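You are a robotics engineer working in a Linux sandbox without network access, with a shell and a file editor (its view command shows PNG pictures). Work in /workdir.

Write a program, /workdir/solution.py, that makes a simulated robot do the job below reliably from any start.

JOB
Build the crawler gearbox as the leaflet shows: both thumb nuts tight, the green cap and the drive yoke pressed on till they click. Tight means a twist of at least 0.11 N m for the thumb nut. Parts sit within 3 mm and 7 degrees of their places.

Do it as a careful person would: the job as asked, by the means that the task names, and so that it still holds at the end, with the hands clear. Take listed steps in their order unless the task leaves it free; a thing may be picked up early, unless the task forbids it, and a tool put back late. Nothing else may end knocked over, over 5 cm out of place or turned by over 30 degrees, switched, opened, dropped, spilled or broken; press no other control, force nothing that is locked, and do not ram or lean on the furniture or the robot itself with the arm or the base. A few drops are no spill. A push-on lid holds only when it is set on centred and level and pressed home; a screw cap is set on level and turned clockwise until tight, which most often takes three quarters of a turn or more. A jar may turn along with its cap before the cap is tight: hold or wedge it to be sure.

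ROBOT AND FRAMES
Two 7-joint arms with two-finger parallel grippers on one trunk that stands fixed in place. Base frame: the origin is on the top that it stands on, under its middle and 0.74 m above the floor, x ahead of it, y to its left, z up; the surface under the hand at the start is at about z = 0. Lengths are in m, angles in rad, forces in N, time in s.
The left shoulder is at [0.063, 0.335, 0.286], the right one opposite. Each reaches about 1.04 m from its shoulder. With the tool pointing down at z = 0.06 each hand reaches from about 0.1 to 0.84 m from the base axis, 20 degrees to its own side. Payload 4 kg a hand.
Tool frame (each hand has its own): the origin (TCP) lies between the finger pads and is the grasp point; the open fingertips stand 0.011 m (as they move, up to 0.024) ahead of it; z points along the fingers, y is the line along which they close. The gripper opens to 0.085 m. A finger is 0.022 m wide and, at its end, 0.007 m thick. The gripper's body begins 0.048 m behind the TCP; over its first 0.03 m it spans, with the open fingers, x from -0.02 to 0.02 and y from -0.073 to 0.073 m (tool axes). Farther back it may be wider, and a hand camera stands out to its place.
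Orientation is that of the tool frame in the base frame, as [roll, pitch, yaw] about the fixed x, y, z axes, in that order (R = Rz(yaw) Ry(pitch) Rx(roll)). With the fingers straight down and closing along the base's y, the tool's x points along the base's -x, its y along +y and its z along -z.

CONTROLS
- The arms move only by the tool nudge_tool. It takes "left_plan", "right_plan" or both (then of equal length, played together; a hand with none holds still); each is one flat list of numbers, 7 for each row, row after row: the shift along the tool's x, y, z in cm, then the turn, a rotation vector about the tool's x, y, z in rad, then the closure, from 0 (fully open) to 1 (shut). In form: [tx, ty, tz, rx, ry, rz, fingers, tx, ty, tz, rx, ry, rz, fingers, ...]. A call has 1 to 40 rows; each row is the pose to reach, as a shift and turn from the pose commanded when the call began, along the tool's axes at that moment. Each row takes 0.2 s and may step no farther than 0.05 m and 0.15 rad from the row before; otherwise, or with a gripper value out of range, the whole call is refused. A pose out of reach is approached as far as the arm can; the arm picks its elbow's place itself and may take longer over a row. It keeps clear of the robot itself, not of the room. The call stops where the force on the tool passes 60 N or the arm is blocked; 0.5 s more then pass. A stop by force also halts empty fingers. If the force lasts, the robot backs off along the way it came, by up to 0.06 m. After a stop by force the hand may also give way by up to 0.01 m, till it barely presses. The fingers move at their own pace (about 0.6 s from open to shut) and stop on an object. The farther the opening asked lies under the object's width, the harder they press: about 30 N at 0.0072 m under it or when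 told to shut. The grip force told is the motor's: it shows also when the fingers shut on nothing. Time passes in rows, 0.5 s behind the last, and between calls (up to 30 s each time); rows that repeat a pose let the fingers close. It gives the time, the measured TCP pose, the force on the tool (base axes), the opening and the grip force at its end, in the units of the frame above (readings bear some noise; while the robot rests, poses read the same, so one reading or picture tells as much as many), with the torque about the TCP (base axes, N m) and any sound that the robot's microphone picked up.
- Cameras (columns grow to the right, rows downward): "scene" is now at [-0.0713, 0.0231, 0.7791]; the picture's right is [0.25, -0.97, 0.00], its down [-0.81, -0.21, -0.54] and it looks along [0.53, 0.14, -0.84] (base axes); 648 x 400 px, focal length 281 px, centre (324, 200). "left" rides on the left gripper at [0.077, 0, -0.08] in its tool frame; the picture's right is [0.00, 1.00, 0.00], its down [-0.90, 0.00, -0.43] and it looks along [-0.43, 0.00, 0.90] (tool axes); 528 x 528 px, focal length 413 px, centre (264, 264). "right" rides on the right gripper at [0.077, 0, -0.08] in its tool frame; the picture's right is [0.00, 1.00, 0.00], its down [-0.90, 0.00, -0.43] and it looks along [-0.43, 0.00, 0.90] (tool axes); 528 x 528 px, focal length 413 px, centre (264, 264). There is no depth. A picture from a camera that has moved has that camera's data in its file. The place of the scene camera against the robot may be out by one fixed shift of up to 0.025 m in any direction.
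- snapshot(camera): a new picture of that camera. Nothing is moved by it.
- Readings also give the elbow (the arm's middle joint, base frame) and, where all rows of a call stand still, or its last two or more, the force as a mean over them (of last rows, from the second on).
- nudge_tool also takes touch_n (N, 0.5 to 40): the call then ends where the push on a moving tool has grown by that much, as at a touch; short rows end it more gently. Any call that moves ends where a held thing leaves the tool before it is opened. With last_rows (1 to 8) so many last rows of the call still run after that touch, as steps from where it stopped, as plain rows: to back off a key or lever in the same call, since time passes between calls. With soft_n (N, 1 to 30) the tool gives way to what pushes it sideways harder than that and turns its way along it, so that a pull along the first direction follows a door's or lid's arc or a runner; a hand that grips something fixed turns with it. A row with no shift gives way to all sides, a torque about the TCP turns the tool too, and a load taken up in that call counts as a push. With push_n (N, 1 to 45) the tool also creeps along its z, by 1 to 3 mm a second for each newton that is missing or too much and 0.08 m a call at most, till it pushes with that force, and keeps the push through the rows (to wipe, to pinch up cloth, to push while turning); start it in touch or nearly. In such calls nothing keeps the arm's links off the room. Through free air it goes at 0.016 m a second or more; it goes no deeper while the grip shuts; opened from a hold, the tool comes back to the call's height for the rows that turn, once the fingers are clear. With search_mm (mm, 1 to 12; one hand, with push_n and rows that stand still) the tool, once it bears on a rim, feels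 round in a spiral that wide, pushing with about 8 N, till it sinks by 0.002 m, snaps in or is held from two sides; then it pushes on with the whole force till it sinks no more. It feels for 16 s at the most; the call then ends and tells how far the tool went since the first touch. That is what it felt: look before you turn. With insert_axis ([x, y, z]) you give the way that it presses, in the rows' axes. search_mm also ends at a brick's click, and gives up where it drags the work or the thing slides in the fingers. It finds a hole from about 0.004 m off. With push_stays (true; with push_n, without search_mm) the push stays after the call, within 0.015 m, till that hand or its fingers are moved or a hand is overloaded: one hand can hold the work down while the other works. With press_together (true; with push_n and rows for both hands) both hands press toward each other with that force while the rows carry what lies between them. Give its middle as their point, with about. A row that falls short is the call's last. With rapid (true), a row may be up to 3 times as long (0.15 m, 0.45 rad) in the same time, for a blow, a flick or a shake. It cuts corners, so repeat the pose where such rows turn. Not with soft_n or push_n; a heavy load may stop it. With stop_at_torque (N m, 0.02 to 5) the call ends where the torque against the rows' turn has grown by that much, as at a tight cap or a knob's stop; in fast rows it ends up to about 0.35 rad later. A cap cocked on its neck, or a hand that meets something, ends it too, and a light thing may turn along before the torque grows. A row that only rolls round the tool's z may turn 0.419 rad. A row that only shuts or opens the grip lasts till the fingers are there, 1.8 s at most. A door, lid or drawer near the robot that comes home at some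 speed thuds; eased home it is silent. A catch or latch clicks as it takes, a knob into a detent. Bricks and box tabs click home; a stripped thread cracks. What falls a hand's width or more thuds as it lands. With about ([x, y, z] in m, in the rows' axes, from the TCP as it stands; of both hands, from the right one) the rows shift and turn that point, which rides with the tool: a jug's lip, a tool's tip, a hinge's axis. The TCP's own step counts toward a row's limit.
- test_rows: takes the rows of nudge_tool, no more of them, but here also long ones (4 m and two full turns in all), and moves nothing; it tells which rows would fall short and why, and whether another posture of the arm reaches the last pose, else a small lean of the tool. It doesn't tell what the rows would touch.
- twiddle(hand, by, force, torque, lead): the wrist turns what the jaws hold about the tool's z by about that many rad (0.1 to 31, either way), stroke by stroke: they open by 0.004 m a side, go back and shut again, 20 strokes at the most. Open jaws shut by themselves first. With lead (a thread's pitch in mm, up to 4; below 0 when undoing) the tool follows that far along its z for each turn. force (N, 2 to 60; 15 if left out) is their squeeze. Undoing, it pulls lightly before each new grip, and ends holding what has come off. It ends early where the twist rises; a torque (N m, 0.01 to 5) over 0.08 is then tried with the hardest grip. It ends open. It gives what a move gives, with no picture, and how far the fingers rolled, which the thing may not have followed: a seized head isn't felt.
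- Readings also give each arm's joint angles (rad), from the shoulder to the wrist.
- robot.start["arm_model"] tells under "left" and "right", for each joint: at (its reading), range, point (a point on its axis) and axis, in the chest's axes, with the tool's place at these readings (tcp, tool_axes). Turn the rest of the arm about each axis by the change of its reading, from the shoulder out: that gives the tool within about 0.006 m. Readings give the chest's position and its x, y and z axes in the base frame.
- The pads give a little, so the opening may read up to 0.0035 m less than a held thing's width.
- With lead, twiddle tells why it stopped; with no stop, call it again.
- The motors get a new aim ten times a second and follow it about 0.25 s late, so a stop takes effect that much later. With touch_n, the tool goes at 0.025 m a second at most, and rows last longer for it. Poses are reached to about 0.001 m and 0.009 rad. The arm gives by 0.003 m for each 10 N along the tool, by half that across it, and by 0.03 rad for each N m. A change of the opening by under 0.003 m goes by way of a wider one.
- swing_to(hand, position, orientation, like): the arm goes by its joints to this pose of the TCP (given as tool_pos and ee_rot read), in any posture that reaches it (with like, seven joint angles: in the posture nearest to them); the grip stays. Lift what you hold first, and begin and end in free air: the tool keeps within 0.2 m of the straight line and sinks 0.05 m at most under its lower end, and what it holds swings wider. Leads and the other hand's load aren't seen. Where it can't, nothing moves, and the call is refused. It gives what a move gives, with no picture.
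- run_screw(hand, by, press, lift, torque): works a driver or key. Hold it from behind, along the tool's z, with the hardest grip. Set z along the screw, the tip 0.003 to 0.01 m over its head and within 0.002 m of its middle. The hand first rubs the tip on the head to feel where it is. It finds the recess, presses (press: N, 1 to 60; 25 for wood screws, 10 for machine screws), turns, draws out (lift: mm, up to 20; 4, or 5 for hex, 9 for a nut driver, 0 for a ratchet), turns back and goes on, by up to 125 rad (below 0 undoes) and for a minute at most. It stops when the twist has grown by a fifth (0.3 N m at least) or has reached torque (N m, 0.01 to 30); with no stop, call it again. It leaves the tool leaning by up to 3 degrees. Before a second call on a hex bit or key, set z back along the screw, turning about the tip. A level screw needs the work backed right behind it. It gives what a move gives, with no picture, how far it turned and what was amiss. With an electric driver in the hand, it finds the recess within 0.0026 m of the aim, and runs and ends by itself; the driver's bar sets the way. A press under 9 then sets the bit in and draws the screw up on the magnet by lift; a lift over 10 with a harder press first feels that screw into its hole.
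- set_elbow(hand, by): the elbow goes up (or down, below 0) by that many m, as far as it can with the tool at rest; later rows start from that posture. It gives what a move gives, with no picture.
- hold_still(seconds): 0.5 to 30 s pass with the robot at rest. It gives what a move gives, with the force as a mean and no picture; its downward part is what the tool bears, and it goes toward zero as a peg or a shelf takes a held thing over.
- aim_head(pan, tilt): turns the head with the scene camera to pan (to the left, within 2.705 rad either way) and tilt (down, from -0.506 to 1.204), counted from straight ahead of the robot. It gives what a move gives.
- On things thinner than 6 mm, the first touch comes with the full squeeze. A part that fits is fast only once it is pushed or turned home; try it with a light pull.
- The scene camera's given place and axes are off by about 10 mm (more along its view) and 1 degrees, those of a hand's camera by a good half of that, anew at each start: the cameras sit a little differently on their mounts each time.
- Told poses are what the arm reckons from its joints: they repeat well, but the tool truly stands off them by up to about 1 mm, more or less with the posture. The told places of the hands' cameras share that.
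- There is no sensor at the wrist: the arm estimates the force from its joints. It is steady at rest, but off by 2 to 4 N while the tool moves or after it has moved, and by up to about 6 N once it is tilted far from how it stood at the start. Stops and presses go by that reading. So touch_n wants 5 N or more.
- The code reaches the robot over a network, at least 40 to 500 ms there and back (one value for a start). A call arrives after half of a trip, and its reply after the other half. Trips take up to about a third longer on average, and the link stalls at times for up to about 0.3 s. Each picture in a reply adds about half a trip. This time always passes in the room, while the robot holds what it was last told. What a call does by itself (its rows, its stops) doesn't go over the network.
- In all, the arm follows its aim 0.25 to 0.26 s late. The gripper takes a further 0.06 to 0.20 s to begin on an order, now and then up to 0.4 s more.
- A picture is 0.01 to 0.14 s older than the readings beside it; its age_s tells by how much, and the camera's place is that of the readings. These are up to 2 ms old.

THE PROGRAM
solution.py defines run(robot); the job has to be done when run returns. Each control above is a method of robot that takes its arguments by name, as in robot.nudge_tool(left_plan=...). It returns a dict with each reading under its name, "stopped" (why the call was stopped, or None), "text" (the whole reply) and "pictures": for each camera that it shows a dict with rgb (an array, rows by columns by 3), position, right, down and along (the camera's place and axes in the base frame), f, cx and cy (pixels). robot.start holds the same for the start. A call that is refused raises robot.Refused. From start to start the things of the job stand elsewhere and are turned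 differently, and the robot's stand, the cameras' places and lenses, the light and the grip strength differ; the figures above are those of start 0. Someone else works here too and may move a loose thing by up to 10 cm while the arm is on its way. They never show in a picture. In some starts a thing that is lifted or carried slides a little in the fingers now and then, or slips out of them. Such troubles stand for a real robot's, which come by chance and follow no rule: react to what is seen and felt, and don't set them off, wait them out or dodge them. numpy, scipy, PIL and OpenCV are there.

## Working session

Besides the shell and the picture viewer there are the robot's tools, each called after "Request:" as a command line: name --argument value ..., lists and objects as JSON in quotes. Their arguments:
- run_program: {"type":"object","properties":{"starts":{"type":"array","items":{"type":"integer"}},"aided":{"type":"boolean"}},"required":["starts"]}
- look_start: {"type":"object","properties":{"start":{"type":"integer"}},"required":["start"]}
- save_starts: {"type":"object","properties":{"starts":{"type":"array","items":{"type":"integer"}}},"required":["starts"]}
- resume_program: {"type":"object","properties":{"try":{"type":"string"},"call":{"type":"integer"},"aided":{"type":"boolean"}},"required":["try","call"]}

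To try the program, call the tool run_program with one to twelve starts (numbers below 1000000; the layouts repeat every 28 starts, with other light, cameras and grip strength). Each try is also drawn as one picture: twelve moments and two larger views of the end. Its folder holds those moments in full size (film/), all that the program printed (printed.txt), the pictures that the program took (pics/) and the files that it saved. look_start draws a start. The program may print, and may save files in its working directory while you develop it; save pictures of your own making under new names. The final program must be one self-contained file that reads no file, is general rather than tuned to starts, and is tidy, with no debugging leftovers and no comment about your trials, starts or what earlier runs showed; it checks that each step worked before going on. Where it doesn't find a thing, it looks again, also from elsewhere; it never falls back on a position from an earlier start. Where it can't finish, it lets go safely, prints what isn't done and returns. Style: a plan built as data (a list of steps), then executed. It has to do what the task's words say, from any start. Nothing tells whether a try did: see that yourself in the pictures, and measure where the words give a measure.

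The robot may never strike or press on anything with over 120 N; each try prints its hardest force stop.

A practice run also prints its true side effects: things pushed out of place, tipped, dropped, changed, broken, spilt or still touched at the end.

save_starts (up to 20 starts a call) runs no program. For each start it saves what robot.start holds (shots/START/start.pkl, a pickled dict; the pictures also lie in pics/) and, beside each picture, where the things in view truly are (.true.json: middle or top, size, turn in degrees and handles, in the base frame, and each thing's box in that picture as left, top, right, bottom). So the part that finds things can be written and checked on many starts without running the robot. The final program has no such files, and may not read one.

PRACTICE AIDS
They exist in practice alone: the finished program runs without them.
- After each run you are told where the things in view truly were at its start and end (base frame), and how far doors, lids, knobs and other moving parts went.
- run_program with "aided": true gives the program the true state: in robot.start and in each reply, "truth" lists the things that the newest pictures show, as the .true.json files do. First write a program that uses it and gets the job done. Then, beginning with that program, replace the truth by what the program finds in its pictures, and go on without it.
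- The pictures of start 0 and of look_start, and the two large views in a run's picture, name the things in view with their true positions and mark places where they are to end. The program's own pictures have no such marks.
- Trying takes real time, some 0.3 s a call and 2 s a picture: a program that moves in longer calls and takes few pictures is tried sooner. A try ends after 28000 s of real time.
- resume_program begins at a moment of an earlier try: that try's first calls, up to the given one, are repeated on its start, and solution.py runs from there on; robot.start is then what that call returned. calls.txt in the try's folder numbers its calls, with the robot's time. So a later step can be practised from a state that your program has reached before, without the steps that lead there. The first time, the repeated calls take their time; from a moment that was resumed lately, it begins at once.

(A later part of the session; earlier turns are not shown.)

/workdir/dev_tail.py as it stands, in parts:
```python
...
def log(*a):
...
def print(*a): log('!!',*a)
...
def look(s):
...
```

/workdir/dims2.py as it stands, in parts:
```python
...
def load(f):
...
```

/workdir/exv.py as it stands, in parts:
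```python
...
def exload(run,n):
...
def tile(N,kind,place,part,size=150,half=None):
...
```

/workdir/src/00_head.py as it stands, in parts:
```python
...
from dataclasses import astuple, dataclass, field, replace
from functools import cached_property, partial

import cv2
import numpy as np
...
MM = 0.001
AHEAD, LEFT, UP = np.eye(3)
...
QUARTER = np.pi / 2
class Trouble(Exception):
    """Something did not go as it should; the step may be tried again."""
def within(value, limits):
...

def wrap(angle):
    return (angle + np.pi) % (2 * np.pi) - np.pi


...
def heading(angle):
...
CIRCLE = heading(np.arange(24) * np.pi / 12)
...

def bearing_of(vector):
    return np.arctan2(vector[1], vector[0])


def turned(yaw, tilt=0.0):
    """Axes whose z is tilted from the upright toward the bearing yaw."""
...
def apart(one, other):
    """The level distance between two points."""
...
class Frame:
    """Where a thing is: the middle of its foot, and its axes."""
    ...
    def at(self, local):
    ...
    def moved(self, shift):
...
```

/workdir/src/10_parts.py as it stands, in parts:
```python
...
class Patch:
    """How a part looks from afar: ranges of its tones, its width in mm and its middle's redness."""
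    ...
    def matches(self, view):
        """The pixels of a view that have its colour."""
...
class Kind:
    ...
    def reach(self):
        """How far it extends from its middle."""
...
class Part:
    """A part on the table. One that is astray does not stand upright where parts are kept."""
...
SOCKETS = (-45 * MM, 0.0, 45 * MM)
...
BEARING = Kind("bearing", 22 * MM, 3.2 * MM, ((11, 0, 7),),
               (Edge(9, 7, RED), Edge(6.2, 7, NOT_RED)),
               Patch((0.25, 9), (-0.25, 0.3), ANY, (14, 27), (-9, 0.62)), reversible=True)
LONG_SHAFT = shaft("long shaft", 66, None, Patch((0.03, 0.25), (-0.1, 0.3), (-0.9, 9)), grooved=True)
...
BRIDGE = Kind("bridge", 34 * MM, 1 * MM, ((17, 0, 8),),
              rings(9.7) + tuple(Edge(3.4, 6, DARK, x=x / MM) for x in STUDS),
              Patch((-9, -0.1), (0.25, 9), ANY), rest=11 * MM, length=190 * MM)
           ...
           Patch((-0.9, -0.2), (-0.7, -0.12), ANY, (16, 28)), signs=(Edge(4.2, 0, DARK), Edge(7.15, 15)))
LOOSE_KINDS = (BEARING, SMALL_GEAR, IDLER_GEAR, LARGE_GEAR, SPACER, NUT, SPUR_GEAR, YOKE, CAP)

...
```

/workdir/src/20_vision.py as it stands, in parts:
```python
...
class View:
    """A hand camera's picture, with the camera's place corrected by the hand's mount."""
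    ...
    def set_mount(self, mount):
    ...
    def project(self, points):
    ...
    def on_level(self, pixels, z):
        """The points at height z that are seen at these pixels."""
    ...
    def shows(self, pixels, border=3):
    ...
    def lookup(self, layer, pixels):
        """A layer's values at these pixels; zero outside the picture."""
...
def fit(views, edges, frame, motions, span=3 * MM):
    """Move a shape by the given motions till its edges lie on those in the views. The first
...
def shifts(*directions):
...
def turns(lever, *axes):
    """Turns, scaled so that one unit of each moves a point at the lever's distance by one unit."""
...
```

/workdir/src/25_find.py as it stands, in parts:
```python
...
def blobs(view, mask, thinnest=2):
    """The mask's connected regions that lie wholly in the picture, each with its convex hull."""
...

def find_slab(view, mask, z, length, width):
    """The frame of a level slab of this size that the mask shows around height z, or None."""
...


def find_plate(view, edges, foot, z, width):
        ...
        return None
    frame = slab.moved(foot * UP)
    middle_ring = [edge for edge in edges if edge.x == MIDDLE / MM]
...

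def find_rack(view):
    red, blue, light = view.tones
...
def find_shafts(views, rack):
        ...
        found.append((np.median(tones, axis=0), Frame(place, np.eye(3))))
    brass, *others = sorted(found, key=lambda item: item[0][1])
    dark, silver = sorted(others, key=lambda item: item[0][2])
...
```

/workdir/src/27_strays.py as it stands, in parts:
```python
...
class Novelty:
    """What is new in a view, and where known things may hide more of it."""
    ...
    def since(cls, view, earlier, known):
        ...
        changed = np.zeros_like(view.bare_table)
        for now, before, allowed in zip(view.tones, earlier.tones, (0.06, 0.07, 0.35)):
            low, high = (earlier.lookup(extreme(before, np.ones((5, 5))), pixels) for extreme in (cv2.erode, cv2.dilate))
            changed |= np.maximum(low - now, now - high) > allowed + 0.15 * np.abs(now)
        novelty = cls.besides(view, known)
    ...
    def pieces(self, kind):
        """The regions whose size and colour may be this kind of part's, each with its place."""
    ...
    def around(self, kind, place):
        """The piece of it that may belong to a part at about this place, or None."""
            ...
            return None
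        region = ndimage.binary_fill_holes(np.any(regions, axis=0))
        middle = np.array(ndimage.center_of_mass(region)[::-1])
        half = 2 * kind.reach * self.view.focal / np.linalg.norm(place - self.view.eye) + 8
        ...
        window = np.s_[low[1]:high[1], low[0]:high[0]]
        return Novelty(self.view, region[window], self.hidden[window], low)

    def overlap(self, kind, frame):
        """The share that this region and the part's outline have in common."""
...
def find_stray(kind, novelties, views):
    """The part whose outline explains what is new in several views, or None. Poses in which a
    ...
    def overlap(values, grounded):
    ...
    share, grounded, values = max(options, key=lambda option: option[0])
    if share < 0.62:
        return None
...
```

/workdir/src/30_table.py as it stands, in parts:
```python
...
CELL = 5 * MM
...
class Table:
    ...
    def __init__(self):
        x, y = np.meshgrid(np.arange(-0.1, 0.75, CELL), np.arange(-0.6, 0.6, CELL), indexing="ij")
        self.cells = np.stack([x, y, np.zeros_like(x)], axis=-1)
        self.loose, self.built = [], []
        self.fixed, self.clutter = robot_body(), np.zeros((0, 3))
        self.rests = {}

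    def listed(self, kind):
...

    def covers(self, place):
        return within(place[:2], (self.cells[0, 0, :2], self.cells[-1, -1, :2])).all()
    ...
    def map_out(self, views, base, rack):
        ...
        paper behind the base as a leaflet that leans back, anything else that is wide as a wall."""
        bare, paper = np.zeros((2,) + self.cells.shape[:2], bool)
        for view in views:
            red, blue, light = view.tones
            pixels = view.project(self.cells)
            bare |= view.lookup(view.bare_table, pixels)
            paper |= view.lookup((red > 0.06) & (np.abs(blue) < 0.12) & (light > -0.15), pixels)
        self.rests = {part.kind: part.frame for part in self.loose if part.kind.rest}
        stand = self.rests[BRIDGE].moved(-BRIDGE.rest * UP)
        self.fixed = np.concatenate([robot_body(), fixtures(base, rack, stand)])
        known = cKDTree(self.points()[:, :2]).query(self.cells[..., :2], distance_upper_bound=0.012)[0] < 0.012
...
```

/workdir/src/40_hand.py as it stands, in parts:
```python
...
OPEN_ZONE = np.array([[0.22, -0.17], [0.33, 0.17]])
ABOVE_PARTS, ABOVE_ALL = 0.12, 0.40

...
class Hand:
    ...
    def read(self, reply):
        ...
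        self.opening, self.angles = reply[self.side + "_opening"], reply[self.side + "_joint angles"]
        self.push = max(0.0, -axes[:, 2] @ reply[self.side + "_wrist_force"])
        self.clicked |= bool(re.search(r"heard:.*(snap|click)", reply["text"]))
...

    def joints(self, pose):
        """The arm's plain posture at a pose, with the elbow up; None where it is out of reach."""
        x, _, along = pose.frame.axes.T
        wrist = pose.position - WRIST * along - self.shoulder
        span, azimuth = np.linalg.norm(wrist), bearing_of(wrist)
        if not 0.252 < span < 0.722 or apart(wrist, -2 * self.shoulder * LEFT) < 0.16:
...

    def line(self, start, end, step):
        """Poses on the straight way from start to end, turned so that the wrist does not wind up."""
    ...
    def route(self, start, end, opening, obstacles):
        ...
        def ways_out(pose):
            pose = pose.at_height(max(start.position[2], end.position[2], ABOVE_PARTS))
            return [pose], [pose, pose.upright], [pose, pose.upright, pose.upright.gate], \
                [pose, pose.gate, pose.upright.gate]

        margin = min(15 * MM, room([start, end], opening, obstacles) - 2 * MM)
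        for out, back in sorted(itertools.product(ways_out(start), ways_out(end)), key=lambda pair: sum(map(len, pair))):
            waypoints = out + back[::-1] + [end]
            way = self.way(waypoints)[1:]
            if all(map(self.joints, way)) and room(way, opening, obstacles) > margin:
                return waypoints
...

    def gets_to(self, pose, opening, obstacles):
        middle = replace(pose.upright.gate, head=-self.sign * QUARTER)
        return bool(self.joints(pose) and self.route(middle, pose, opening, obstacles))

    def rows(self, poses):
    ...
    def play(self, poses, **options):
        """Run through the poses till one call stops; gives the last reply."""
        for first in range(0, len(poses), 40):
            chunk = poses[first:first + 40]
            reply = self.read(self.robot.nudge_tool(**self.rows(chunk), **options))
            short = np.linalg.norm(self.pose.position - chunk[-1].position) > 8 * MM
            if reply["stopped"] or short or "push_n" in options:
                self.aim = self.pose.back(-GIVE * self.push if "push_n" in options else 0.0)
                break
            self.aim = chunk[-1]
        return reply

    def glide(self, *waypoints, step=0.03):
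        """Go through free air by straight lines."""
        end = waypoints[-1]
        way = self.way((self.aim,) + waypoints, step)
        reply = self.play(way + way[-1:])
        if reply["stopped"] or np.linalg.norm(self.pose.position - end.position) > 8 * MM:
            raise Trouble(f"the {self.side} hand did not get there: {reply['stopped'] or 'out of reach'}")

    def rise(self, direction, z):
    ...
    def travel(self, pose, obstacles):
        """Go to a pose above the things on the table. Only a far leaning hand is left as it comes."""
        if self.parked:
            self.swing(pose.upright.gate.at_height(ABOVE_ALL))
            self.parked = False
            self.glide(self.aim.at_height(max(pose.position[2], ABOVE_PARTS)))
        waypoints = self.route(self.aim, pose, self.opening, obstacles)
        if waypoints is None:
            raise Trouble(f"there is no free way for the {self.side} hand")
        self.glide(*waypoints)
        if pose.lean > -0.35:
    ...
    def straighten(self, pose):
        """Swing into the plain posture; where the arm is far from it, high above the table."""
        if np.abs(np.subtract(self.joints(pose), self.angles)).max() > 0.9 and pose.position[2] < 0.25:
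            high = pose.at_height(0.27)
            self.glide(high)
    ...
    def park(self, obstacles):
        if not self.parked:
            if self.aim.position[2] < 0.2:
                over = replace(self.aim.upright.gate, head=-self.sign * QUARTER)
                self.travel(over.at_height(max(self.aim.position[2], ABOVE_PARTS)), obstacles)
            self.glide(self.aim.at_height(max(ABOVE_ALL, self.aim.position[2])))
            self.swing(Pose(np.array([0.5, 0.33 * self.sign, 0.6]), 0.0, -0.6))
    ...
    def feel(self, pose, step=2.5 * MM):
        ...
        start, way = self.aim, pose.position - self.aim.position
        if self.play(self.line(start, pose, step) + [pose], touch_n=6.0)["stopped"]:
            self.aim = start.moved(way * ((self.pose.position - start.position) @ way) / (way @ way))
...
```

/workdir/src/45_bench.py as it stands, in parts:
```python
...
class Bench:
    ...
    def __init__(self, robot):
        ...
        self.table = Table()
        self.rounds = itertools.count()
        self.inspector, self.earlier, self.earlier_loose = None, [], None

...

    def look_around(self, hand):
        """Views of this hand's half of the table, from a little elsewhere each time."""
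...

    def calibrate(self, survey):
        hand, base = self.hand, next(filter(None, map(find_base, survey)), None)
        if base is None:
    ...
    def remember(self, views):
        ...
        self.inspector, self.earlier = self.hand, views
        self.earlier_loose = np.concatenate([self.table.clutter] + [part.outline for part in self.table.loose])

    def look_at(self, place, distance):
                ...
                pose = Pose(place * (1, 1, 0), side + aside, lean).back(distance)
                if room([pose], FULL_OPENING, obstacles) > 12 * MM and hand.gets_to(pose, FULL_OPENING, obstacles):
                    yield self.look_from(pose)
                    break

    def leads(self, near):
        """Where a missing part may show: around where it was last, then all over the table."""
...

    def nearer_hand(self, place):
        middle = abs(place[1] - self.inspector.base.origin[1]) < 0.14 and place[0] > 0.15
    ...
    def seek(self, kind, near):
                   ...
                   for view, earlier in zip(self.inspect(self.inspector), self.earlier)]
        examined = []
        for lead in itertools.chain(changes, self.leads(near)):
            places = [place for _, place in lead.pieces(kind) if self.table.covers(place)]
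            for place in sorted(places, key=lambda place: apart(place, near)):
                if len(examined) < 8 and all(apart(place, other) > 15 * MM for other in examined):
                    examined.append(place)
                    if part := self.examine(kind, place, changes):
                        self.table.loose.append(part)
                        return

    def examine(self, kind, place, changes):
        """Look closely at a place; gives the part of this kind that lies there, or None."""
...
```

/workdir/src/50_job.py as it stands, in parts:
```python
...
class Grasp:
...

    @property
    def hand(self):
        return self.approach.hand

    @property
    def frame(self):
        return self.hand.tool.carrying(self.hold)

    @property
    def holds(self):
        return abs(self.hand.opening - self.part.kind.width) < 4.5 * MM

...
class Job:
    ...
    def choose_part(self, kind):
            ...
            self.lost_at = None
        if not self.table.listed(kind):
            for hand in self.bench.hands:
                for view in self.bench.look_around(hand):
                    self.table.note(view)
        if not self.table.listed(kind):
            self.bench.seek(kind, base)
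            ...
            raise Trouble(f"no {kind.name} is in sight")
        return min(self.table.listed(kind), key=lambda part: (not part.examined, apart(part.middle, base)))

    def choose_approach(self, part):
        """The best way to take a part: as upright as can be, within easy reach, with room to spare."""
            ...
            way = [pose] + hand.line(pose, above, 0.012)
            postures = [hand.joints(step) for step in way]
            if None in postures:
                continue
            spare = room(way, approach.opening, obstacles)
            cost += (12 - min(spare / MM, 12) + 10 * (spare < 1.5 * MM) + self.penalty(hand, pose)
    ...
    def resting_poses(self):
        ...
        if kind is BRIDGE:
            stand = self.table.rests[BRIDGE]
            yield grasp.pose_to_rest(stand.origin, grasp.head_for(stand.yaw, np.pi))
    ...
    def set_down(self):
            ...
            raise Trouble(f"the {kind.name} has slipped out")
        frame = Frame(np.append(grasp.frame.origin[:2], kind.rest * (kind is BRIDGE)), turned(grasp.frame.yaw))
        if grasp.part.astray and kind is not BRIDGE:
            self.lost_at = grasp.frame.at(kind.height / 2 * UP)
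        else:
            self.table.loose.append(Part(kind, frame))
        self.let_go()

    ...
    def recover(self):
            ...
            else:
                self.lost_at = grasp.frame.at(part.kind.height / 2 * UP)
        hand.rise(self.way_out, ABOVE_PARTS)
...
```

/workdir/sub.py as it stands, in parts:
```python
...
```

View /tmp/m.png

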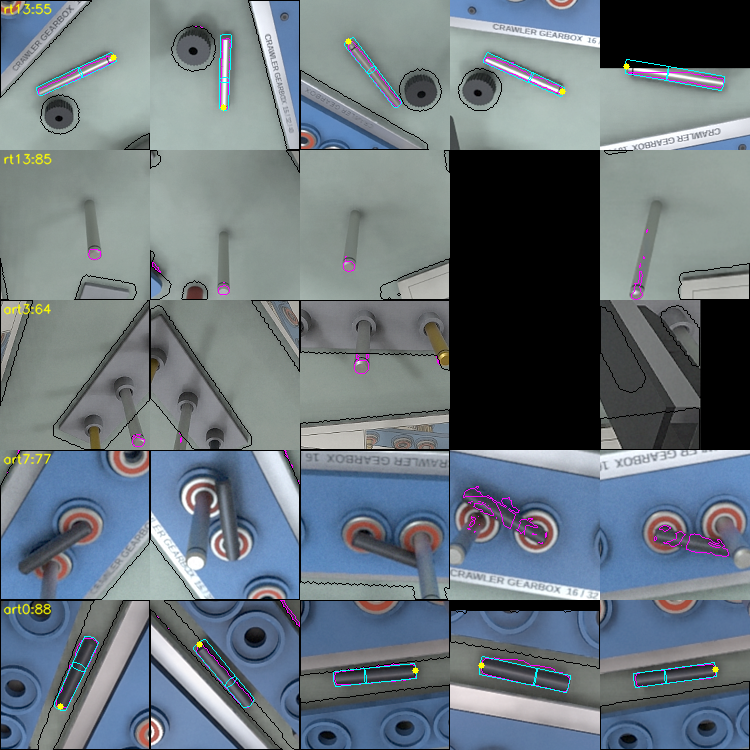

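```bash
cd /workdir
python3 - <<'E'
from sub import sub
sub('10_parts.py','''LOOSE_KINDS =''','''RACK = Patch((0.04, 0.2), (0.045, 0.22), (-9, 0.1))
PAPER = Patch((0.06, 9), (-0.12, 0.12), (-0.15, 9))
LOOSE_KINDS =''')
s=open('src/25_find.py').read()
a=s.index('def find_slab');b=s.index('    frame = slab.moved(foot * UP)')
s=s[:a]+'''def slab_around(points, length, width):
    """The frame of the level slab that these points outline, or None if it is not of this size."""
    (x, y), sides, angle = cv2.minAreaRect(np.float32(points[:, :2] / MM))
    if within(max(sides) - length / MM, (-10, 22)) and within(min(sides) - width / MM, (-6, 12)):
        yaw = np.radians(angle) + (0 if sides[0] > sides[1] else QUARTER)
        return Frame(np.array([x, y, 0.0]) * MM, turned(yaw))
    return None


def find_plate(view, edges, foot, z, width):
    """The frame of the blue plate of this width, turned the way that its rings lie, or None."""
    hulls = [hull for _, hull in blobs(view, BRIDGE.patch.matches(view), thinnest=5)]
    slab = first_of(slab_around(view.on_level(hull, foot + z), 190 * MM, width) for hull in hulls)
    if slab is None:
        return None
'''+s[b:]
a=s.index('def find_rack');b=s.index('    brass, *others')
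s=s[:a]+'''def seen_as(look, views, places):
    """Which of the places have this look in any of the views."""
    return np.any([view.lookup(look(view), view.project(places)) for view in views], axis=0)


def find_rack(views):
    """The frame of the grey slab that stands free on the table, pieced together from all views."""
    places = table_grid(2 * MM) + 4 * MM * UP
    bare = seen_as(attrgetter("bare_table"), views, places)
    labels, count = ndimage.label(ndimage.binary_opening(seen_as(RACK.matches, views, places) & ~bare, np.ones((7, 7))))
    for label in range(1, count + 1):
        rack = slab_around(places[labels == label], 141 * MM, 43 * MM)
        near, far = (ndimage.binary_dilation(labels == label, iterations=cells) for cells in (3, 7))
        if rack and bare[far & ~near].mean() > 0.7:
            return rack
    raise Trouble("the shafts' rack is not seen")


def find_shafts(views, rack):
    """The shafts in the rack's sockets: the brass one, and of the others the dark one is short."""
    found = []
    for x in SOCKETS:
        place = rack.at([x, 0, LONG_SHAFT.rest])
        column = place + np.linspace(25 * MM, 42 * MM, 9)[:, None] * UP
        clear = [view for view in views if view.shows(view.project(column)).all()
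                 and seen_as(RACK.matches, [view], place + 14 * MM * CIRCLE).mean() > 0.5]
        if not clear:
            raise Trouble("the shafts are not seen")
        view = min(clear, key=lambda view: apart(view.eye, place))
        tones = [np.median(view.lookup(tone, view.project(column))) for tone in view.tones]
        found.append((tones, Frame(place, np.eye(3))))
'''+s[b:]
open('src/25_find.py','w').write(s)
sub('00_head.py','''from functools import cached_property, partial
''','''from functools import cached_property, partial
from operator import attrgetter
''','''def wrap(angle):''','''def first_of(items):
    return next(filter(None, items), None)


def wrap(angle):''','''def bearing_of(vector):''','''def table_grid(step):
    x, y = np.meshgrid(np.arange(-0.1, 0.75, step), np.arange(-0.6, 0.6, step), indexing="ij")
    return np.stack([x, y, np.zeros_like(x)], axis=-1)


def bearing_of(vector):''')
sub('30_table.py','''        x, y = np.meshgrid(np.arange(-0.1, 0.75, CELL), np.arange(-0.6, 0.6, CELL), indexing="ij")
        self.cells = np.stack([x, y, np.zeros_like(x)], axis=-1)
''','''        self.cells = table_grid(CELL)
''','''        bare, paper = np.zeros((2,) + self.cells.shape[:2], bool)
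        for view in views:
            red, blue, light = view.tones
            pixels = view.project(self.cells)
            bare |= view.lookup(view.bare_table, pixels)
            paper |= view.lookup((red > 0.06) & (np.abs(blue) < 0.12) & (light > -0.15), pixels)
''','''        bare, paper = (seen_as(look, views, self.cells) for look in (attrgetter("bare_table"), PAPER.matches))
''')
E
cat > t20.py <<'E'
from vhead import *
import os
for run in sorted(os.listdir('runs')):
    if run[:3] not in('020','021','022','023'): continue
    fs=sorted(glob.glob(f'runs/{run}/v*_init.pkl'));D=[pickle.load(open(f,'rb')) for f in fs]
    mounts={d['side']:d['mount'] for d in D};Vs=[View(d['pic'],mounts[d['side']]) for d in D if d['tool'][0][2]>.3]
    r=find_rack(Vs);S=find_shafts(Vs,r)
    loc={m[0]:np.array(m[1].split(),float) for m in re.findall(r'approach (\w+ shaft) .*\n located v\d+ \[(.*?)\]',open(f'runs/{run}/log.txt').read())[::-1]}
    def tn(p):
        col=p.frame.origin+np.linspace(25*MM,42*MM,9)[:,None]*UP
        cl=[v for v in Vs if v.shows(v.project(col)).all() and seen_as(RACK.matches,[v],p.frame.origin+14*MM*CIRCLE).mean()>.5]
        v=min(cl,key=lambda v:apart(v.eye,p.frame.origin));return '%d b%.2f l%.2f'%(len(cl),*[np.median(v.lookup(t,v.project(col))) for t in v.tones[1:]])
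    print(run,' | '.join('%s %s'%(np.round((p.frame.origin*1000-loc[p.kind.name])[:2]).astype(int) if p.kind.name in loc else '?',tn(p)) for p in S))
E
python3 t20.py
```

```text
020_start1 [ 0 -1] 3 b-0.66 l-0.21 | [ 0 -1] 2 b0.13 l-1.21 | [0 0] 3 b0.05 l-0.32
020_start2 [0 0] 2 b-0.40 l-0.61 | [0 0] 2 b0.14 l-1.21 | [ 0 -2] 2 b0.03 l-0.49
020_start3 [-1  1] 3 b-0.54 l-0.39 | [ 0 -2] 2 b0.12 l-0.89 | [-1 -1] 2 b0.04 l-0.53
020_start4 [0 0] 2 b-0.53 l-0.62 | [-1 -1] 2 b0.14 l-1.31 | [0 1] 2 b0.06 l-0.61
020_start5 [ 0 -1] 2 b-0.65 l-0.62 | [-1  0] 2 b0.18 l-1.28 | [0 5] 2 b0.05 l-0.56
021_start10 [-1  0] 2 b-0.62 l-0.56 | [0 0] 2 b0.13 l-1.17 | [-1  0] 2 b0.00 l-0.44
021_start11 [ 1 -2] 2 b-0.43 l-0.66 | [ 0 -2] 2 b0.14 l-1.35 | [ 0 -2] 2 b0.04 l-0.57
021_start12 [ 0 -1] 2 b-0.41 l-0.74 | [ 0 -1] 2 b0.15 l-1.36 | [-1 -1] 2 b0.03 l-0.56
021_start2 [-1 -2] 2 b-0.38 l-0.58 | [-1 -2] 2 b0.15 l-1.22 | [-1 -1] 2 b0.03 l-0.42
021_start4 [ 0 -1] 2 b-0.40 l-0.69 | [ 0 -1] 2 b0.12 l-1.30 | [ 0 -1] 2 b0.06 l-0.58
021_start5 [ 1 -1] 2 b-0.68 l-0.61 | [ 0 -1] 2 b0.13 l-1.17 | [0 0] 2 b0.05 l-0.56
021_start6 ? 2 b-0.67 l-0.61 | [0 0] 2 b0.16 l-1.12 | [ 1 -1] 2 b0.07 l-0.43
021_start7 [2 0] 2 b-0.45 l-0.64 | [1 1] 2 b0.13 l-1.10 | [1 0] 2 b0.03 l-0.48
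021_start8 [-1 -2] 2 b-0.51 l-0.69 | [ 0 -1] 2 b0.15 l-1.41 | [-1 -1] 2 b0.04 l-0.52
021_start9 [-2  1] 2 b-0.42 l-0.65 | [-2  1] 2 b0.14 l-0.83 | [-2  1] 2 b0.03 l-0.54
022_start10 [-1  0] 2 b-0.62 l-0.59 | [-1  0] 2 b0.12 l-1.22 | [-1  0] 2 b0.00 l-0.43
022_start4 [ 0 -1] 1 b-0.49 l-0.67 | [ 0 -1] 2 b0.13 l-1.28 | [ 0 -1] 2 b0.04 l-0.55
022_start5 [ 1 -1] 2 b-0.66 l-0.61 | [ 0 -1] 2 b0.14 l-1.18 | [ 0 -1] 2 b0.01 l-0.49
022_start8 [ 1 -1] 2 b-0.52 l-0.69 | [ 0 -1] 2 b0.15 l-1.38 | [ 1 -1] 2 b0.03 l-0.52
023_start0 ? 2 b-0.53 l-0.71 | [-1  0] 2 b0.14 l-1.24 | [-1  0] 2 b0.04 l-0.52
023_start1 ? 3 b-0.64 l-0.05 | ? 2 b0.13 l-1.23 | [-111   85] 3 b0.06 l-0.33
023_start13 ? 2 b-0.50 l-0.64 | ? 2 b0.12 l-1.10 | [0 0] 2 b0.04 l-0.51
023_start3 ? 3 b-0.55 l-0.33 | ? 2 b0.14 l-0.85 | [0 1] 2 b0.05 l-0.54
023_start7 ? 2 b-0.43 l-0.59 | [1 0] 2 b0.12 l-1.10 | [1 0] 2 b0.03 l-0.46
023_start9 [-3  1] 2 b-0.41 l-0.62 | [-2  1] 2 b0.13 l-0.97 | [-3  0] 2 b0.04 l-0.55
```

```bash
cd /workdir && python3 - <<'E'
from sub import sub
sub('40_hand.py',
'''        self.push = max(0.0,''','''        self.elbow = np.array(reply[self.side + "_elbow"], float)
        self.push = max(0.0,''',
'''    def joints(self, pose):
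        """The arm's plain posture at a pose, with the elbow up; None where it is out of reach."""
        x, _, along = pose.frame.axes.T
        wrist = pose.position - WRIST * along - self.shoulder
''','''    @property
    def elbow_drift(self):
        """How far the elbow has swung aside from where the plain posture has it."""
        wrist = self.tool.at(-WRIST * UP) - self.shoulder
        return abs((self.elbow - self.shoulder) @ heading(bearing_of(wrist) + QUARTER))

    def joints(self, pose):
        """The arm's plain posture at a pose, with the elbow up; None where it is out of reach."""
        x, _, along = pose.frame.axes.T
        wrist = pose.position - WRIST * along - self.shoulder
''',
'''            pose = pose.at_height(max(start.position[2], end.position[2], ABOVE_PARTS))
''','''            pose = pose.at_height(max(high if high < ROOM_TO_SWING else low, ABOVE_PARTS))
''',
'''        margin = min(15 * MM,''','''        low, high = sorted((start.position[2], end.position[2]))
        margin = min(15 * MM,''',
'''            way = self.way(waypoints)[1:]
''','''            way = self.way([start] + waypoints)[2:]
''',
'''ABOVE_PARTS, ABOVE_ALL = 0.12, 0.40''','''ABOVE_PARTS, ROOM_TO_SWING, ABOVE_ALL = 0.12, 0.26, 0.40''',
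'''        """Run through the poses till one call stops; gives the last reply."""
        for first in range(0, len(poses), 40):
            chunk = poses[first:first + 40]
            reply = self.read(self.robot.nudge_tool(**self.rows(chunk), **options))
            short = np.linalg.norm(self.pose.position - chunk[-1].position) > 8 * MM
            if reply["stopped"] or short or "push_n" in options:
                self.aim = self.pose.back(-GIVE * self.push if "push_n" in options else 0.0)
                break
            self.aim = chunk[-1]
        return reply
''','''        """Run through the poses in one call; tells why it ended before the last, if it did."""
        reply = self.read(self.robot.nudge_tool(**self.rows(poses), **options))
        short = np.linalg.norm(self.pose.position - poses[-1].position) > 8 * MM
        ended = reply["stopped"] or ("out of reach" if short else None)
        if "push_n" in options:
            self.aim = self.pose.back(-GIVE * self.push)
        else:
            self.aim = self.pose if ended else poses[-1]
        return ended
''',
'''        """Go through free air by straight lines."""
        end = waypoints[-1]
        way = self.way((self.aim,) + waypoints, step)
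        reply = self.play(way + way[-1:])
        if reply["stopped"] or np.linalg.norm(self.pose.position - end.position) > 8 * MM:
            raise Trouble(f"the {self.side} hand did not get there: {reply['stopped'] or 'out of reach'}")
''','''        """Go through free air by straight lines, in stretches, and keep the elbow from swinging out."""
        way = self.way((self.aim,) + waypoints, step)
        for first in range(0, len(way), 10):
            stretch = way[first:first + 10]
            if ended := self.play(stretch + stretch[-1:]):
                raise Trouble(f"the {self.side} hand did not get there: {ended}")
            if self.elbow_drift > 0.08:
                self.read(self.robot.set_elbow(hand=self.side, by=0.2))
''',
'''        if self.parked:
            self.swing(pose.upright.gate.at_height(ABOVE_ALL))
            self.parked = False
            self.glide(self.aim.at_height(max(pose.position[2], ABOVE_PARTS)))
        waypoints = self.route(self.aim, pose, self.opening, obstacles)
        if waypoints is None:
            raise Trouble(f"there is no free way for the {self.side} hand")
''','''        waypoints = None if self.parked else self.route(self.aim, pose, self.opening, obstacles)
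        if waypoints is None:
            self.play(self.line(self.aim, self.aim.at_height(max(self.aim.position[2], ROOM_TO_SWING)), 0.02))
            self.swing(self.middle_for(pose).at_height(ABOVE_ALL))
            self.parked = False
            waypoints = self.route(self.aim, pose, self.opening, obstacles)
        if waypoints is None:
            raise Trouble(f"there is no free way for the {self.side} hand")
''',
'''    def gets_to(self, pose, opening, obstacles):
        middle = replace(pose.upright.gate, head=-self.sign * QUARTER)
        return bool(self.joints(pose) and self.route(middle, pose, opening, obstacles))
''','''    def middle_for(self, pose):
        """An easy pose in the middle of the table from which to make for this one."""
        return replace(pose.upright.gate, head=-self.sign * QUARTER)

    def gets_to(self, pose, opening, obstacles):
        return bool(self.joints(pose) and self.route(self.middle_for(pose), pose, opening, obstacles))
''',
'''pose.position[2] < 0.25:
            high = pose.at_height(0.27)''','''pose.position[2] < ROOM_TO_SWING:
            high = pose.at_height(ROOM_TO_SWING)''',
'''            if self.aim.position[2] < 0.2:
                over = replace(self.aim.upright.gate, head=-self.sign * QUARTER)
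                self.travel(over.at_height(max(self.aim.position[2], ABOVE_PARTS)), obstacles)
''','''            if self.aim.position[2] < ROOM_TO_SWING:
                self.travel(self.middle_for(self.aim).at_height(max(self.aim.position[2], ABOVE_PARTS)), obstacles)
''',
'''touch_n=6.0)["stopped"]:''','''touch_n=6.0):''')

s=open('src/45_bench.py').read()
a=s.index('    def look_around');b=s.index('    def calibrate')
s=s[:a]+'''    def look_around(self, hand, aside):
        """Views of this hand's half of the table; with another aside, from a little elsewhere."""
        self.use(hand)
        hand.park(self.table.obstacles())
        hand.grip(FULL_OPENING)
        poses = [Pose(np.array([x, (y + aside) * hand.sign, 0.33]), (head + 8 * aside) * hand.sign)
                 for x, y, head in SURVEY]
        views = [self.look_from(poses[0])]
        for pose in poses[1:]:
            hand.glide(pose)
            views.append(hand.look())
        return views

    def survey(self):
        """Calibrate the cameras, list the parts, map the obstacles and look at the empty base."""
        views, aside = [], next(self.asides)
        for hand in self.hands:
            own = self.look_around(hand, aside)
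            if hand.base is None:
                self.calibrate(views + own)
                for view in own:
                    view.set_mount(hand.mount)
            self.overviews[hand] = aside, own
            views += own
        rack = find_rack(views)
        self.table.loose = find_shafts(views, rack)
        for view in views:
            self.table.note(view)
        if not self.table.listed(BRIDGE):
            raise Trouble("the bridge is not seen")
        self.table.map_out(views, self.hand.base, rack)
        self.remember(self.inspect(self.hand))

    def look_again(self):
        """Bring the list of loose parts up to date with new views of the whole table."""
        aside = next(self.asides)
        for hand in self.hands:
            for view in self.look_around(hand, aside):
                self.table.note(view)

'''+s[b:]
a=s.index('    def leads');b=s.index('    def nearer_hand')
s=s[:a]+'''    def leads(self, kind, near, changes):
        """Places where a missing part may lie: what has changed on and around the gearbox, the
        place where it was last, and what has changed on the rest of the table."""
        def places(novelties):
            found = [place for novelty in novelties for _, place in novelty.pieces(kind) if self.table.covers(place)]
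            return sorted(found, key=lambda place: apart(place, near))[:4]

        yield from places(changes)
        yield np.append(near[:2], 12 * MM)
        for hand in sorted(self.hands, key=lambda hand: -hand.sign * near[1]):
            aside, earlier = self.overviews[hand]
            known = np.concatenate([part.outline for part in self.table.loose + self.table.built + self.table.rests])
            yield from places(map(partial(Novelty.since, known=known), self.look_around(hand, aside), earlier))

'''+s[b:]
a=s.index('        examined = []');b=s.index('    def examine')
s=s[:a]+'''        examined = []
        for place in self.leads(kind, near, changes):
            if all(apart(place, other) > 12 * MM for other in examined):
                examined.append(place)
                if part := self.examine(kind, place, changes):
                    self.table.loose.append(part)
                    return

'''+s[b:]
open('src/45_bench.py','w').write(s)
sub('45_bench.py','''        self.rounds = itertools.count()
''','''        self.asides, self.overviews = itertools.cycle((0.0, 0.018, -0.015, -0.005, 0.01)), {}
''','next(filter(None, map(find_base, survey)), None)','first_of(map(find_base, survey))',
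'''        self.earlier_loose = np.concatenate([self.table.clutter] + [part.outline for part in self.table.loose])
''','''        self.earlier_loose = np.concatenate([self.table.clutter] + [part.outline for part in self.table.loose])
''',
'''                if room([pose], FULL_OPENING, obstacles) > 12 * MM and hand.gets_to(pose, FULL_OPENING, obstacles):
''','''                if (hand.at_ease(pose) and room([pose], FULL_OPENING, obstacles) > 12 * MM
                        and hand.gets_to(pose, FULL_OPENING, obstacles)):
''','(-2.1, 0.0, 2.1)'.replace('(','[').replace(')',']'),'[-2.0, 0.0, 2.0]')
sub('40_hand.py','''    def line(self, start, end, step):''','''    def at_ease(self, pose):
        """Whether a pose lies well within the limits of the elbow and the wrist."""
        posture = self.joints(pose)
        return posture is not None and posture[3] < 2.3 and abs(posture[6]) < 2.5

    def line(self, start, end, step):''')
sub('30_table.py','''        self.rests = {}
''','''        self.rests = []
''','''        self.rests = {part.kind: part.frame for part in self.loose if part.kind.rest}
        stand = self.rests[BRIDGE].moved(-BRIDGE.rest * UP)
''','''        self.rests = [replace(part) for part in self.loose if part.kind.rest]
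        stand = self.rest_of(BRIDGE).moved(-BRIDGE.rest * UP)
''','''    def covers(self, place):''','''    def rest_of(self, kind):
        """Where the bridge was found on its stand, or a shaft in its socket."""
        return first_of(part.frame for part in self.rests if part.kind is kind)

    def amid_clutter(self, part):
        return np.count_nonzero(np.linalg.norm(self.clutter - part.middle, axis=1) < 0.05) > 150

    def covers(self, place):''')
sub('50_job.py','''        if not self.table.listed(kind):
            for hand in self.bench.hands:
                for view in self.bench.look_around(hand):
                    self.table.note(view)
''','''        if not self.table.listed(kind) and kind.rest:
            self.table.loose.append(Part(kind, self.table.rest_of(kind)))
        if not self.table.listed(kind):
            self.bench.look_again()
''','''        return min(self.table.listed(kind), key=lambda part: (not part.examined, apart(part.middle, base)))
''','''        return min(self.table.listed(kind),
                   key=lambda part: (not part.examined, self.table.amid_clutter(part), apart(part.middle, base)))
''','''self.table.rests[BRIDGE]''','''self.table.rest_of(BRIDGE)''',
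'''                postures = [hand.joints(step) for step in way]
                if (None not in postures and max(abs(posture[6]) for posture in postures) < 2.6
                        and room(way, kind.width + 12 * MM, obstacles) > 12 * MM and not self.penalty(hand, pose)):
''','''                if (all(map(hand.at_ease, way)) and room(way, kind.width + 12 * MM, obstacles) > 12 * MM
                        and not self.penalty(hand, pose)):
''','''        frame = Frame(np.append(grasp.frame.origin[:2], kind.rest * (kind is BRIDGE)), turned(grasp.frame.yaw))
        if grasp.part.astray and kind is not BRIDGE:
            self.lost_at = grasp.frame.at(kind.height / 2 * UP)
        else:
            self.table.loose.append(Part(kind, frame))
''','''        upward = grasp.frame.axes[2, 2]
        if (abs(upward) if kind.reversible else upward) > 0.9:
            foot = np.append(grasp.middle[:2], kind.rest * (kind is BRIDGE))
            self.table.loose.append(Part(kind, Frame(foot, turned(grasp.frame.yaw))))
        else:
            self.lost_at = grasp.middle
''','''    @property
    def holds(self):''','''    @property
    def middle(self):
        return self.frame.at(self.part.kind.height / 2 * UP)

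    @property
    def holds(self):''','''grasp.frame.at(part.kind.height / 2 * UP)''','''grasp.middle''')
sub('27_strays.py','''        region = ndimage.binary_fill_holes(np.any(regions, axis=0))
''','''        region = ndimage.binary_fill_holes(ndimage.binary_closing(np.any(regions, axis=0), np.ones((5, 5))))
''','if share < 0.62:','if share < 0.55:')
E
cat t16.py | head -30; cat > t23.py <<'E'
from exv import *
ims=[]
for a in sys.argv[1:]:
    r,n=a.split(':');d=exload(r,int(n));k=d['kind']
    N=[x for x in (x.around(k,d['place']) for x in d['close']+d['changes']*d['same']) if x]
    p=find_stray(k,N,d['views']) if len(N)>1 else None
    print(a,len(N),p and (p.middle*1000,round(np.arccos(p.frame.axes[2,2]),2),round(wrap(p.frame.yaw),2),[round(x.overlap(k,p.frame),2) for x in N]))
    L=(d['close']+d['changes'])[:5];ims+=[label(tile(x,k,d['place'],p),a[-7:] if not i else '') for i,x in enumerate(L)]+[np.zeros((150,150,3),np.uint8)]*(5-len(L))
sheet(ims,5)
E
python3 t23.py 023_start7:77 023_start7:80 023_start3:64
```

```text
from vhead import *
import collections,re
P=collections.defaultdict(list);N=collections.defaultdict(list)
for r in sys.argv[1:]:
    prev=None
    for l in open(f'runs/{r}/log.txt'):
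        if l.startswith('STEP'): st=int(l.split()[1]);step=PLAN[st];done=0
        if l.startswith(' check') and not done:
            n=int(l.split()[1][1:]);Vs=[loadv(r,n-1),loadv(r,n)];done=1
            for D,vs in ((P,Vs),(N,prev)):
                if vs: b=vs[0].base;ok=sits_at(vs,step.kind,Frame(b.at([step.x,0,step.seat]),b.axes));D[step.kind.name].append((ok,*sits_at.last))
            prev=Vs
for k in P:
    p,n=np.array(P[k]),np.array(N[k]);print('%-12s pos ok %.2f share %.2f col %.2f | neg ok %.2f share %.2f col %.2f'%(k,p[:,0].mean(),p[:,2].min(),p[:,3].min(),n[:,0].mean(),n[:,2].max(),n[:,3].max()))
023_start7:77 2 None
023_start7:80 2 None
023_start3:64 1 None
```

```bash
cd /workdir && sed -i 's/if share < 0.55:/if share < 0.30:/' src/27_strays.py && python3 t23.py 023_start7:77; sed -i 's/if share < 0.30:/if share < 0.55:/' src/27_strays.py; python3 - <<'E'
from exv import *
d=exload('023_start7',77);k=d['kind'];ims=[]
for c,e in zip(d['changes'],d['earlier']):
    ims.append(tile(c,k,d['place'],None,size=300));ims.append(tile(Novelty(e,c.region*0>0,c.region*0>0),k,d['place'],None,size=300))
    print([(r.sum(),p*1000) for r,p in c.pieces(k)])
a=cv2.imread('/tmp/m.png')[...,::-1];im=np.hstack(ims);cv2.imwrite('/tmp/m.png',np.vstack([im,np.pad(a,((0,0),(0,450),(0,0)))])[...,::-1])
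E
```

```text
023_start7:77 2 (array([234.72, -15.75,  25.23]), np.float64(1.57), np.float64(-1.93), [np.float64(0.41), np.float64(0.49)])
[(np.int64(162), array([238.33,   0.19,  12.  ])), (np.int64(462), array([230.76, -18.4 ,  12.  ])), (np.int64(174), array([231.36,  -5.86,  12.  ])), (np.int64(181), array([225.93, -28.78,  12.  ]))]
[(np.int64(154), array([233.29, -29.28,  12.  ])), (np.int64(713), array([241.  , -12.75,  12.  ]))]
```

View /tmp/m.png

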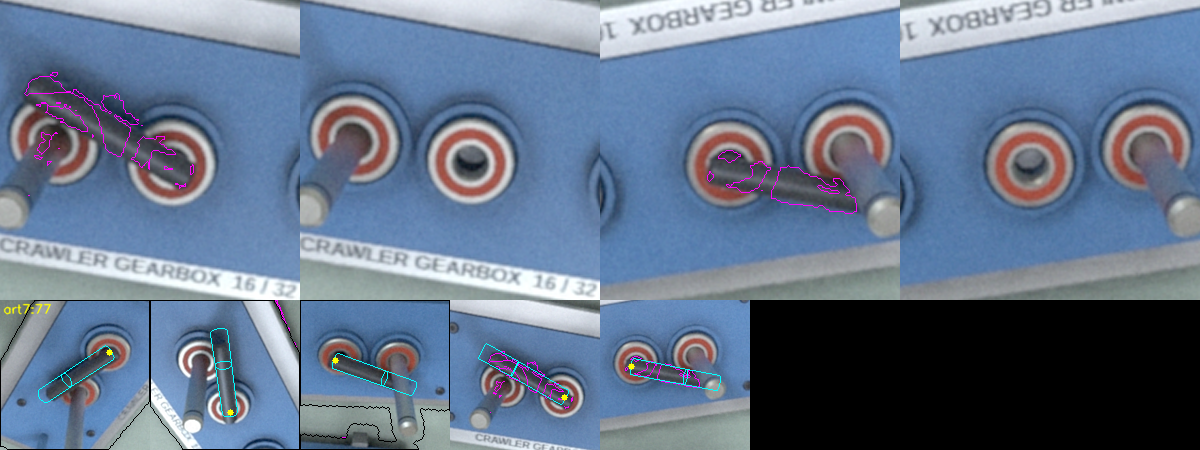

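```bash
cd /workdir && python3 - <<'E'
from sub import sub
sub('27_strays.py','''(0.06, 0.07, 0.35)):
            low, high = (earlier.lookup(extreme(before, np.ones((5, 5))), pixels) for extreme in (cv2.erode, cv2.dilate))
''','''(0.06, 0.07, 0.55)):
            low, high = (earlier.lookup(limit(before, np.ones((3, 3))), pixels) for limit in (cv2.erode, cv2.dilate))
''','''        return Novelty(self.view, region[window], self.hidden[window], low)''',
'''        return Novelty(self.view, region[window], (self.hidden | kind.patch.matches(self.view))[window], low)''')
E
python3 t23.py 023_start7:77 023_start7:92 023_start13:55 023_start0:88 023_start0:33 023_start3:35 023_start7:34; ls runs/02[23]*/ex* | wc -l
```

```text
023_start7:77 2 (array([233.28, -18.38,  26.34]), np.float64(1.57), np.float64(1.21), [np.float64(0.74), np.float64(0.8)])
023_start7:92 2 (array([233.39, -18.59,  25.73]), np.float64(1.57), np.float64(1.21), [np.float64(0.75), np.float64(0.81)])
023_start13:55 5 (array([152.11, -14.92,   4.  ]), np.float64(1.57), np.float64(-1.91), [np.float64(0.91), np.float64(0.88), np.float64(0.9), np.float64(0.88), np.float64(0.85)])
023_start0:88 5 (array([328.8 ,   6.76,   4.  ]), np.float64(1.57), np.float64(1.54), [np.float64(0.94), np.float64(0.99), np.float64(0.96), np.float64(0.97), np.float64(1.0)])
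023_start0:33 4 (array([174.34,  84.69,   3.5 ]), np.float64(0.0), np.float64(0.0), [np.float64(0.85), np.float64(0.85), np.float64(0.84), np.float64(0.78)])
023_start3:35 3 (array([128.87,  22.32,   3.5 ]), np.float64(0.0), np.float64(0.05), [np.float64(0.96), np.float64(0.87), np.float64(0.88)])
023_start7:34 5 (array([172.19,  -8.57,   3.5 ]), np.float64(0.0), np.float64(-0.05), [np.float64(0.86), np.float64(0.86), np.float64(0.85), np.float64(0.8), np.float64(0.95)])
236
```

```bash
cd /workdir && sed -i 's/if share < 0.55:/if share < 0.6:/' src/27_strays.py && python3 t16.py 022_start4 022_start8 022_start10 021_start2 021_start11 021_start12 021_start7 2>&1 | tail -14; grep -h " check" runs/02[23]*/log.txt | grep True | awk '{print $4}' | sort -n | uniq -c | tr -s ' \n' ' '; grep -B12 "check v48" runs/023_start7/log.txt | cut -c1-200; grep -h "^END\|STEP 19" -A1 runs/022_start4/log.txt | cut -c1-100; tail -1 runs/022_start4/calls.txt
```

```text
bearing      pos ok 0.97 share 0.42 col 0.24 | neg ok 0.00 share 0.28 col 0.00
long shaft   pos ok 1.00 share 0.51 col 0.39 | neg ok 0.43 share 0.51 col 0.84
short shaft  pos ok 1.00 share 0.42 col 0.42 | neg ok 0.00 share 0.40 col 0.45
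output shaft pos ok 0.86 share 0.48 col 0.85 | neg ok 0.00 share 0.27 col 0.00
small gear   pos ok 0.43 share 0.37 col 0.33 | neg ok 0.00 share 0.57 col 0.00
idler gear   pos ok 1.00 share 0.43 col 0.30 | neg ok 0.00 share 0.22 col 0.05
large gear   pos ok 0.43 share 0.30 col 0.62 | neg ok 0.00 share 0.28 col 0.03
spacer       pos ok 0.82 share 0.25 col 0.36 | neg ok 0.00 share 0.27 col 0.00
bridge       pos ok 0.60 share 0.30 col 0.92 | neg ok 0.00 share 0.35 col 0.09
thumb nut    pos ok 1.00 share 0.46 col 0.57 | neg ok 0.00 share 0.29 col 0.02
spur gear    pos ok 0.60 share 0.37 col 0.88 | neg ok 0.00 share 0.19 col 0.00
drive yoke   pos ok 0.80 share 0.51 col 0.06 | neg ok 0.00 share 0.56 col 0.22
green cap    pos ok 1.00 share 0.49 col 0.78 | neg ok 0.00 share 0.45 col 0.00
 1 -1.6 1 -1.3 1 -1.2 1 -1.1 1 -1.0 4 -0.8 6 -0.7 9 -0.6 5 -0.5 6 -0.4 12 -0.3 10 -0.2 6 -0.1 3 -0.0 2 0.0 10 0.1 7 0.2 6 0.3 3 0.4 2 0.5 1 0.6 3 0.7 1 0.9 1 1.1 1 1.3 1 1.9 1 2.3 1 2.5   #169 nudge_tool {'touch_n': 6.0} t401 [171.8  -8.7  31.2] F [1.3, 0.4, 3.2] M [-0.01, 0.06, 0.06] w33.6 stopped in row 9: TOUCH
!! first lower bearing: the fingers touched something beside the bearing
 seek bearing [171.8  -9.    3.5] v36
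 examined v41 [173.8  -9.2  12. ] [172.4  -8.7   3.5] tilt 0.00 yaw 0.25 astray 0
 approach bearing [172.4  -8.7   0. ] left head -0.01 lean 0.00 turn 0.00 slack 12 call 194
 located v43 [173.2  -7.8   0. ] yaw 0.250 shares 1.00 1.00
 watch v44 slide 0.00 w21.2
 watch v45 slide 0.00 w21.2
  #223 nudge_tool {'touch_n': 6.0} t524 [228.   -4.1  47.2] F [0.4, 0.3, 0.3] M [-0.04, 0.0, 0.08] w21.2 stopped in row 6: TOUCH
   foot [-37.2   0.1  19.8] left 5.8
 watch v46 slide -0.25 w21.2
  #226 nudge_tool {'push_n': 10, 'search_mm': 3} t536 [227.   -5.1  44.3] F [0.6, 1.0, 1.0] M [-0.02, 0.06, -0.07] w21.2 went since the first touch: [-0.0011, -0.0007, -0.0023] | stopped in row 3: it 
 check v48 dz 2.5 share 0.91 True col 0.64
STEP 19 green cap call 1011
 approach green cap [ 460.2 -155.8    0. ] left head -1.57 lean 0.00 turn 0.00 slack 12 call 1011
--
END call 1047
1052 2332.7 s swing_to
```

```bash
cd /workdir && python3 t16.py 022_start4 022_start8 022_start10 022_start5 023_start{0,1,3,7,9,13}; cat > t24.py <<'E'
from vhead import *
r='023_start7';ims=[]
ns=[int(l.split()[1][1:]) for l in open(f'runs/{r}/log.txt') if l.startswith(' check')][:4]
for n in ns:
    Vs=[loadv(r,n-1),loadv(r,n)];b=Vs[0].base;seat=Frame(b.at([FIRST,0,.016]),b.axes)
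    f,s=fit(Vs,BEARING.edges,seat,shifts(AHEAD,LEFT,UP)+turns(.01,AHEAD,LEFT),2*MM);print(n,Vs[0].side,(f.origin-seat.origin)*1000,f.axes[:,2],s)
    ims+=[draw(v,BEARING.edges,f,size=200,dots=False) for v in Vs]
sheet(ims,4)
E
python3 t24.py; grep -h " check" runs/02[23]*/log.txt | awk '$4>1.5 && $7=="True"'; grep -l "dz 2.3\|dz 1.9" runs/02[23]*/log.txt
```

```text
bearing      pos ok 0.98 share 0.14 col 0.00 | neg ok 0.00 share 0.28 col 0.00
long shaft   pos ok 0.88 share 0.17 col 0.02 | neg ok 0.00 share 0.31 col 0.03
short shaft  pos ok 0.83 share 0.43 col 0.16 | neg ok 0.00 share 0.40 col 0.21
output shaft pos ok 1.00 share 0.71 col 0.85 | neg ok 0.00 share 0.25 col 0.00
small gear   pos ok 1.00 share 0.57 col 0.69 | neg ok 0.00 share 0.32 col 0.00
idler gear   pos ok 1.00 share 0.57 col 0.66 | neg ok 0.00 share 0.22 col 0.03
large gear   pos ok 1.00 share 0.50 col 0.93 | neg ok 0.00 share 0.25 col 0.04
spacer       pos ok 1.00 share 0.75 col 0.82 | neg ok 0.00 share 0.24 col 0.00
bridge       pos ok 1.00 share 0.59 col 0.92 | neg ok 0.00 share 0.35 col 0.09
thumb nut    pos ok 1.00 share 0.72 col 1.00 | neg ok 0.00 share 0.29 col 0.02
spur gear    pos ok 1.00 share 0.61 col 1.00 | neg ok 0.00 share 0.19 col 0.00
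drive yoke   pos ok 1.00 share 0.60 col 0.64 | neg ok 0.00 share 0.55 col 0.18
green cap    pos ok 1.00 share 0.67 col 0.98 | neg ok 0.00 share 0.45 col 0.00
48 left [0.56 1.34 2.39] [-0.06 -0.17  0.98] 0.99375
54 right [0.37 1.91 1.82] [-0.06 -0.2   0.98] 0.975
60 right [0.49 1.75 2.1 ] [-0.06 -0.19  0.98] 0.9625
67 right [ 0.63 -0.15 -0.52] [-0.03 -0.    1.  ] 0.8
 check v134 dz 2.3 share 0.49 True
 check v236 dz 1.9 share 0.31 True
 check v48 dz 2.5 share 0.91 True col 0.64
runs/022_start10/log.txt
runs/022_start8/log.txt
```

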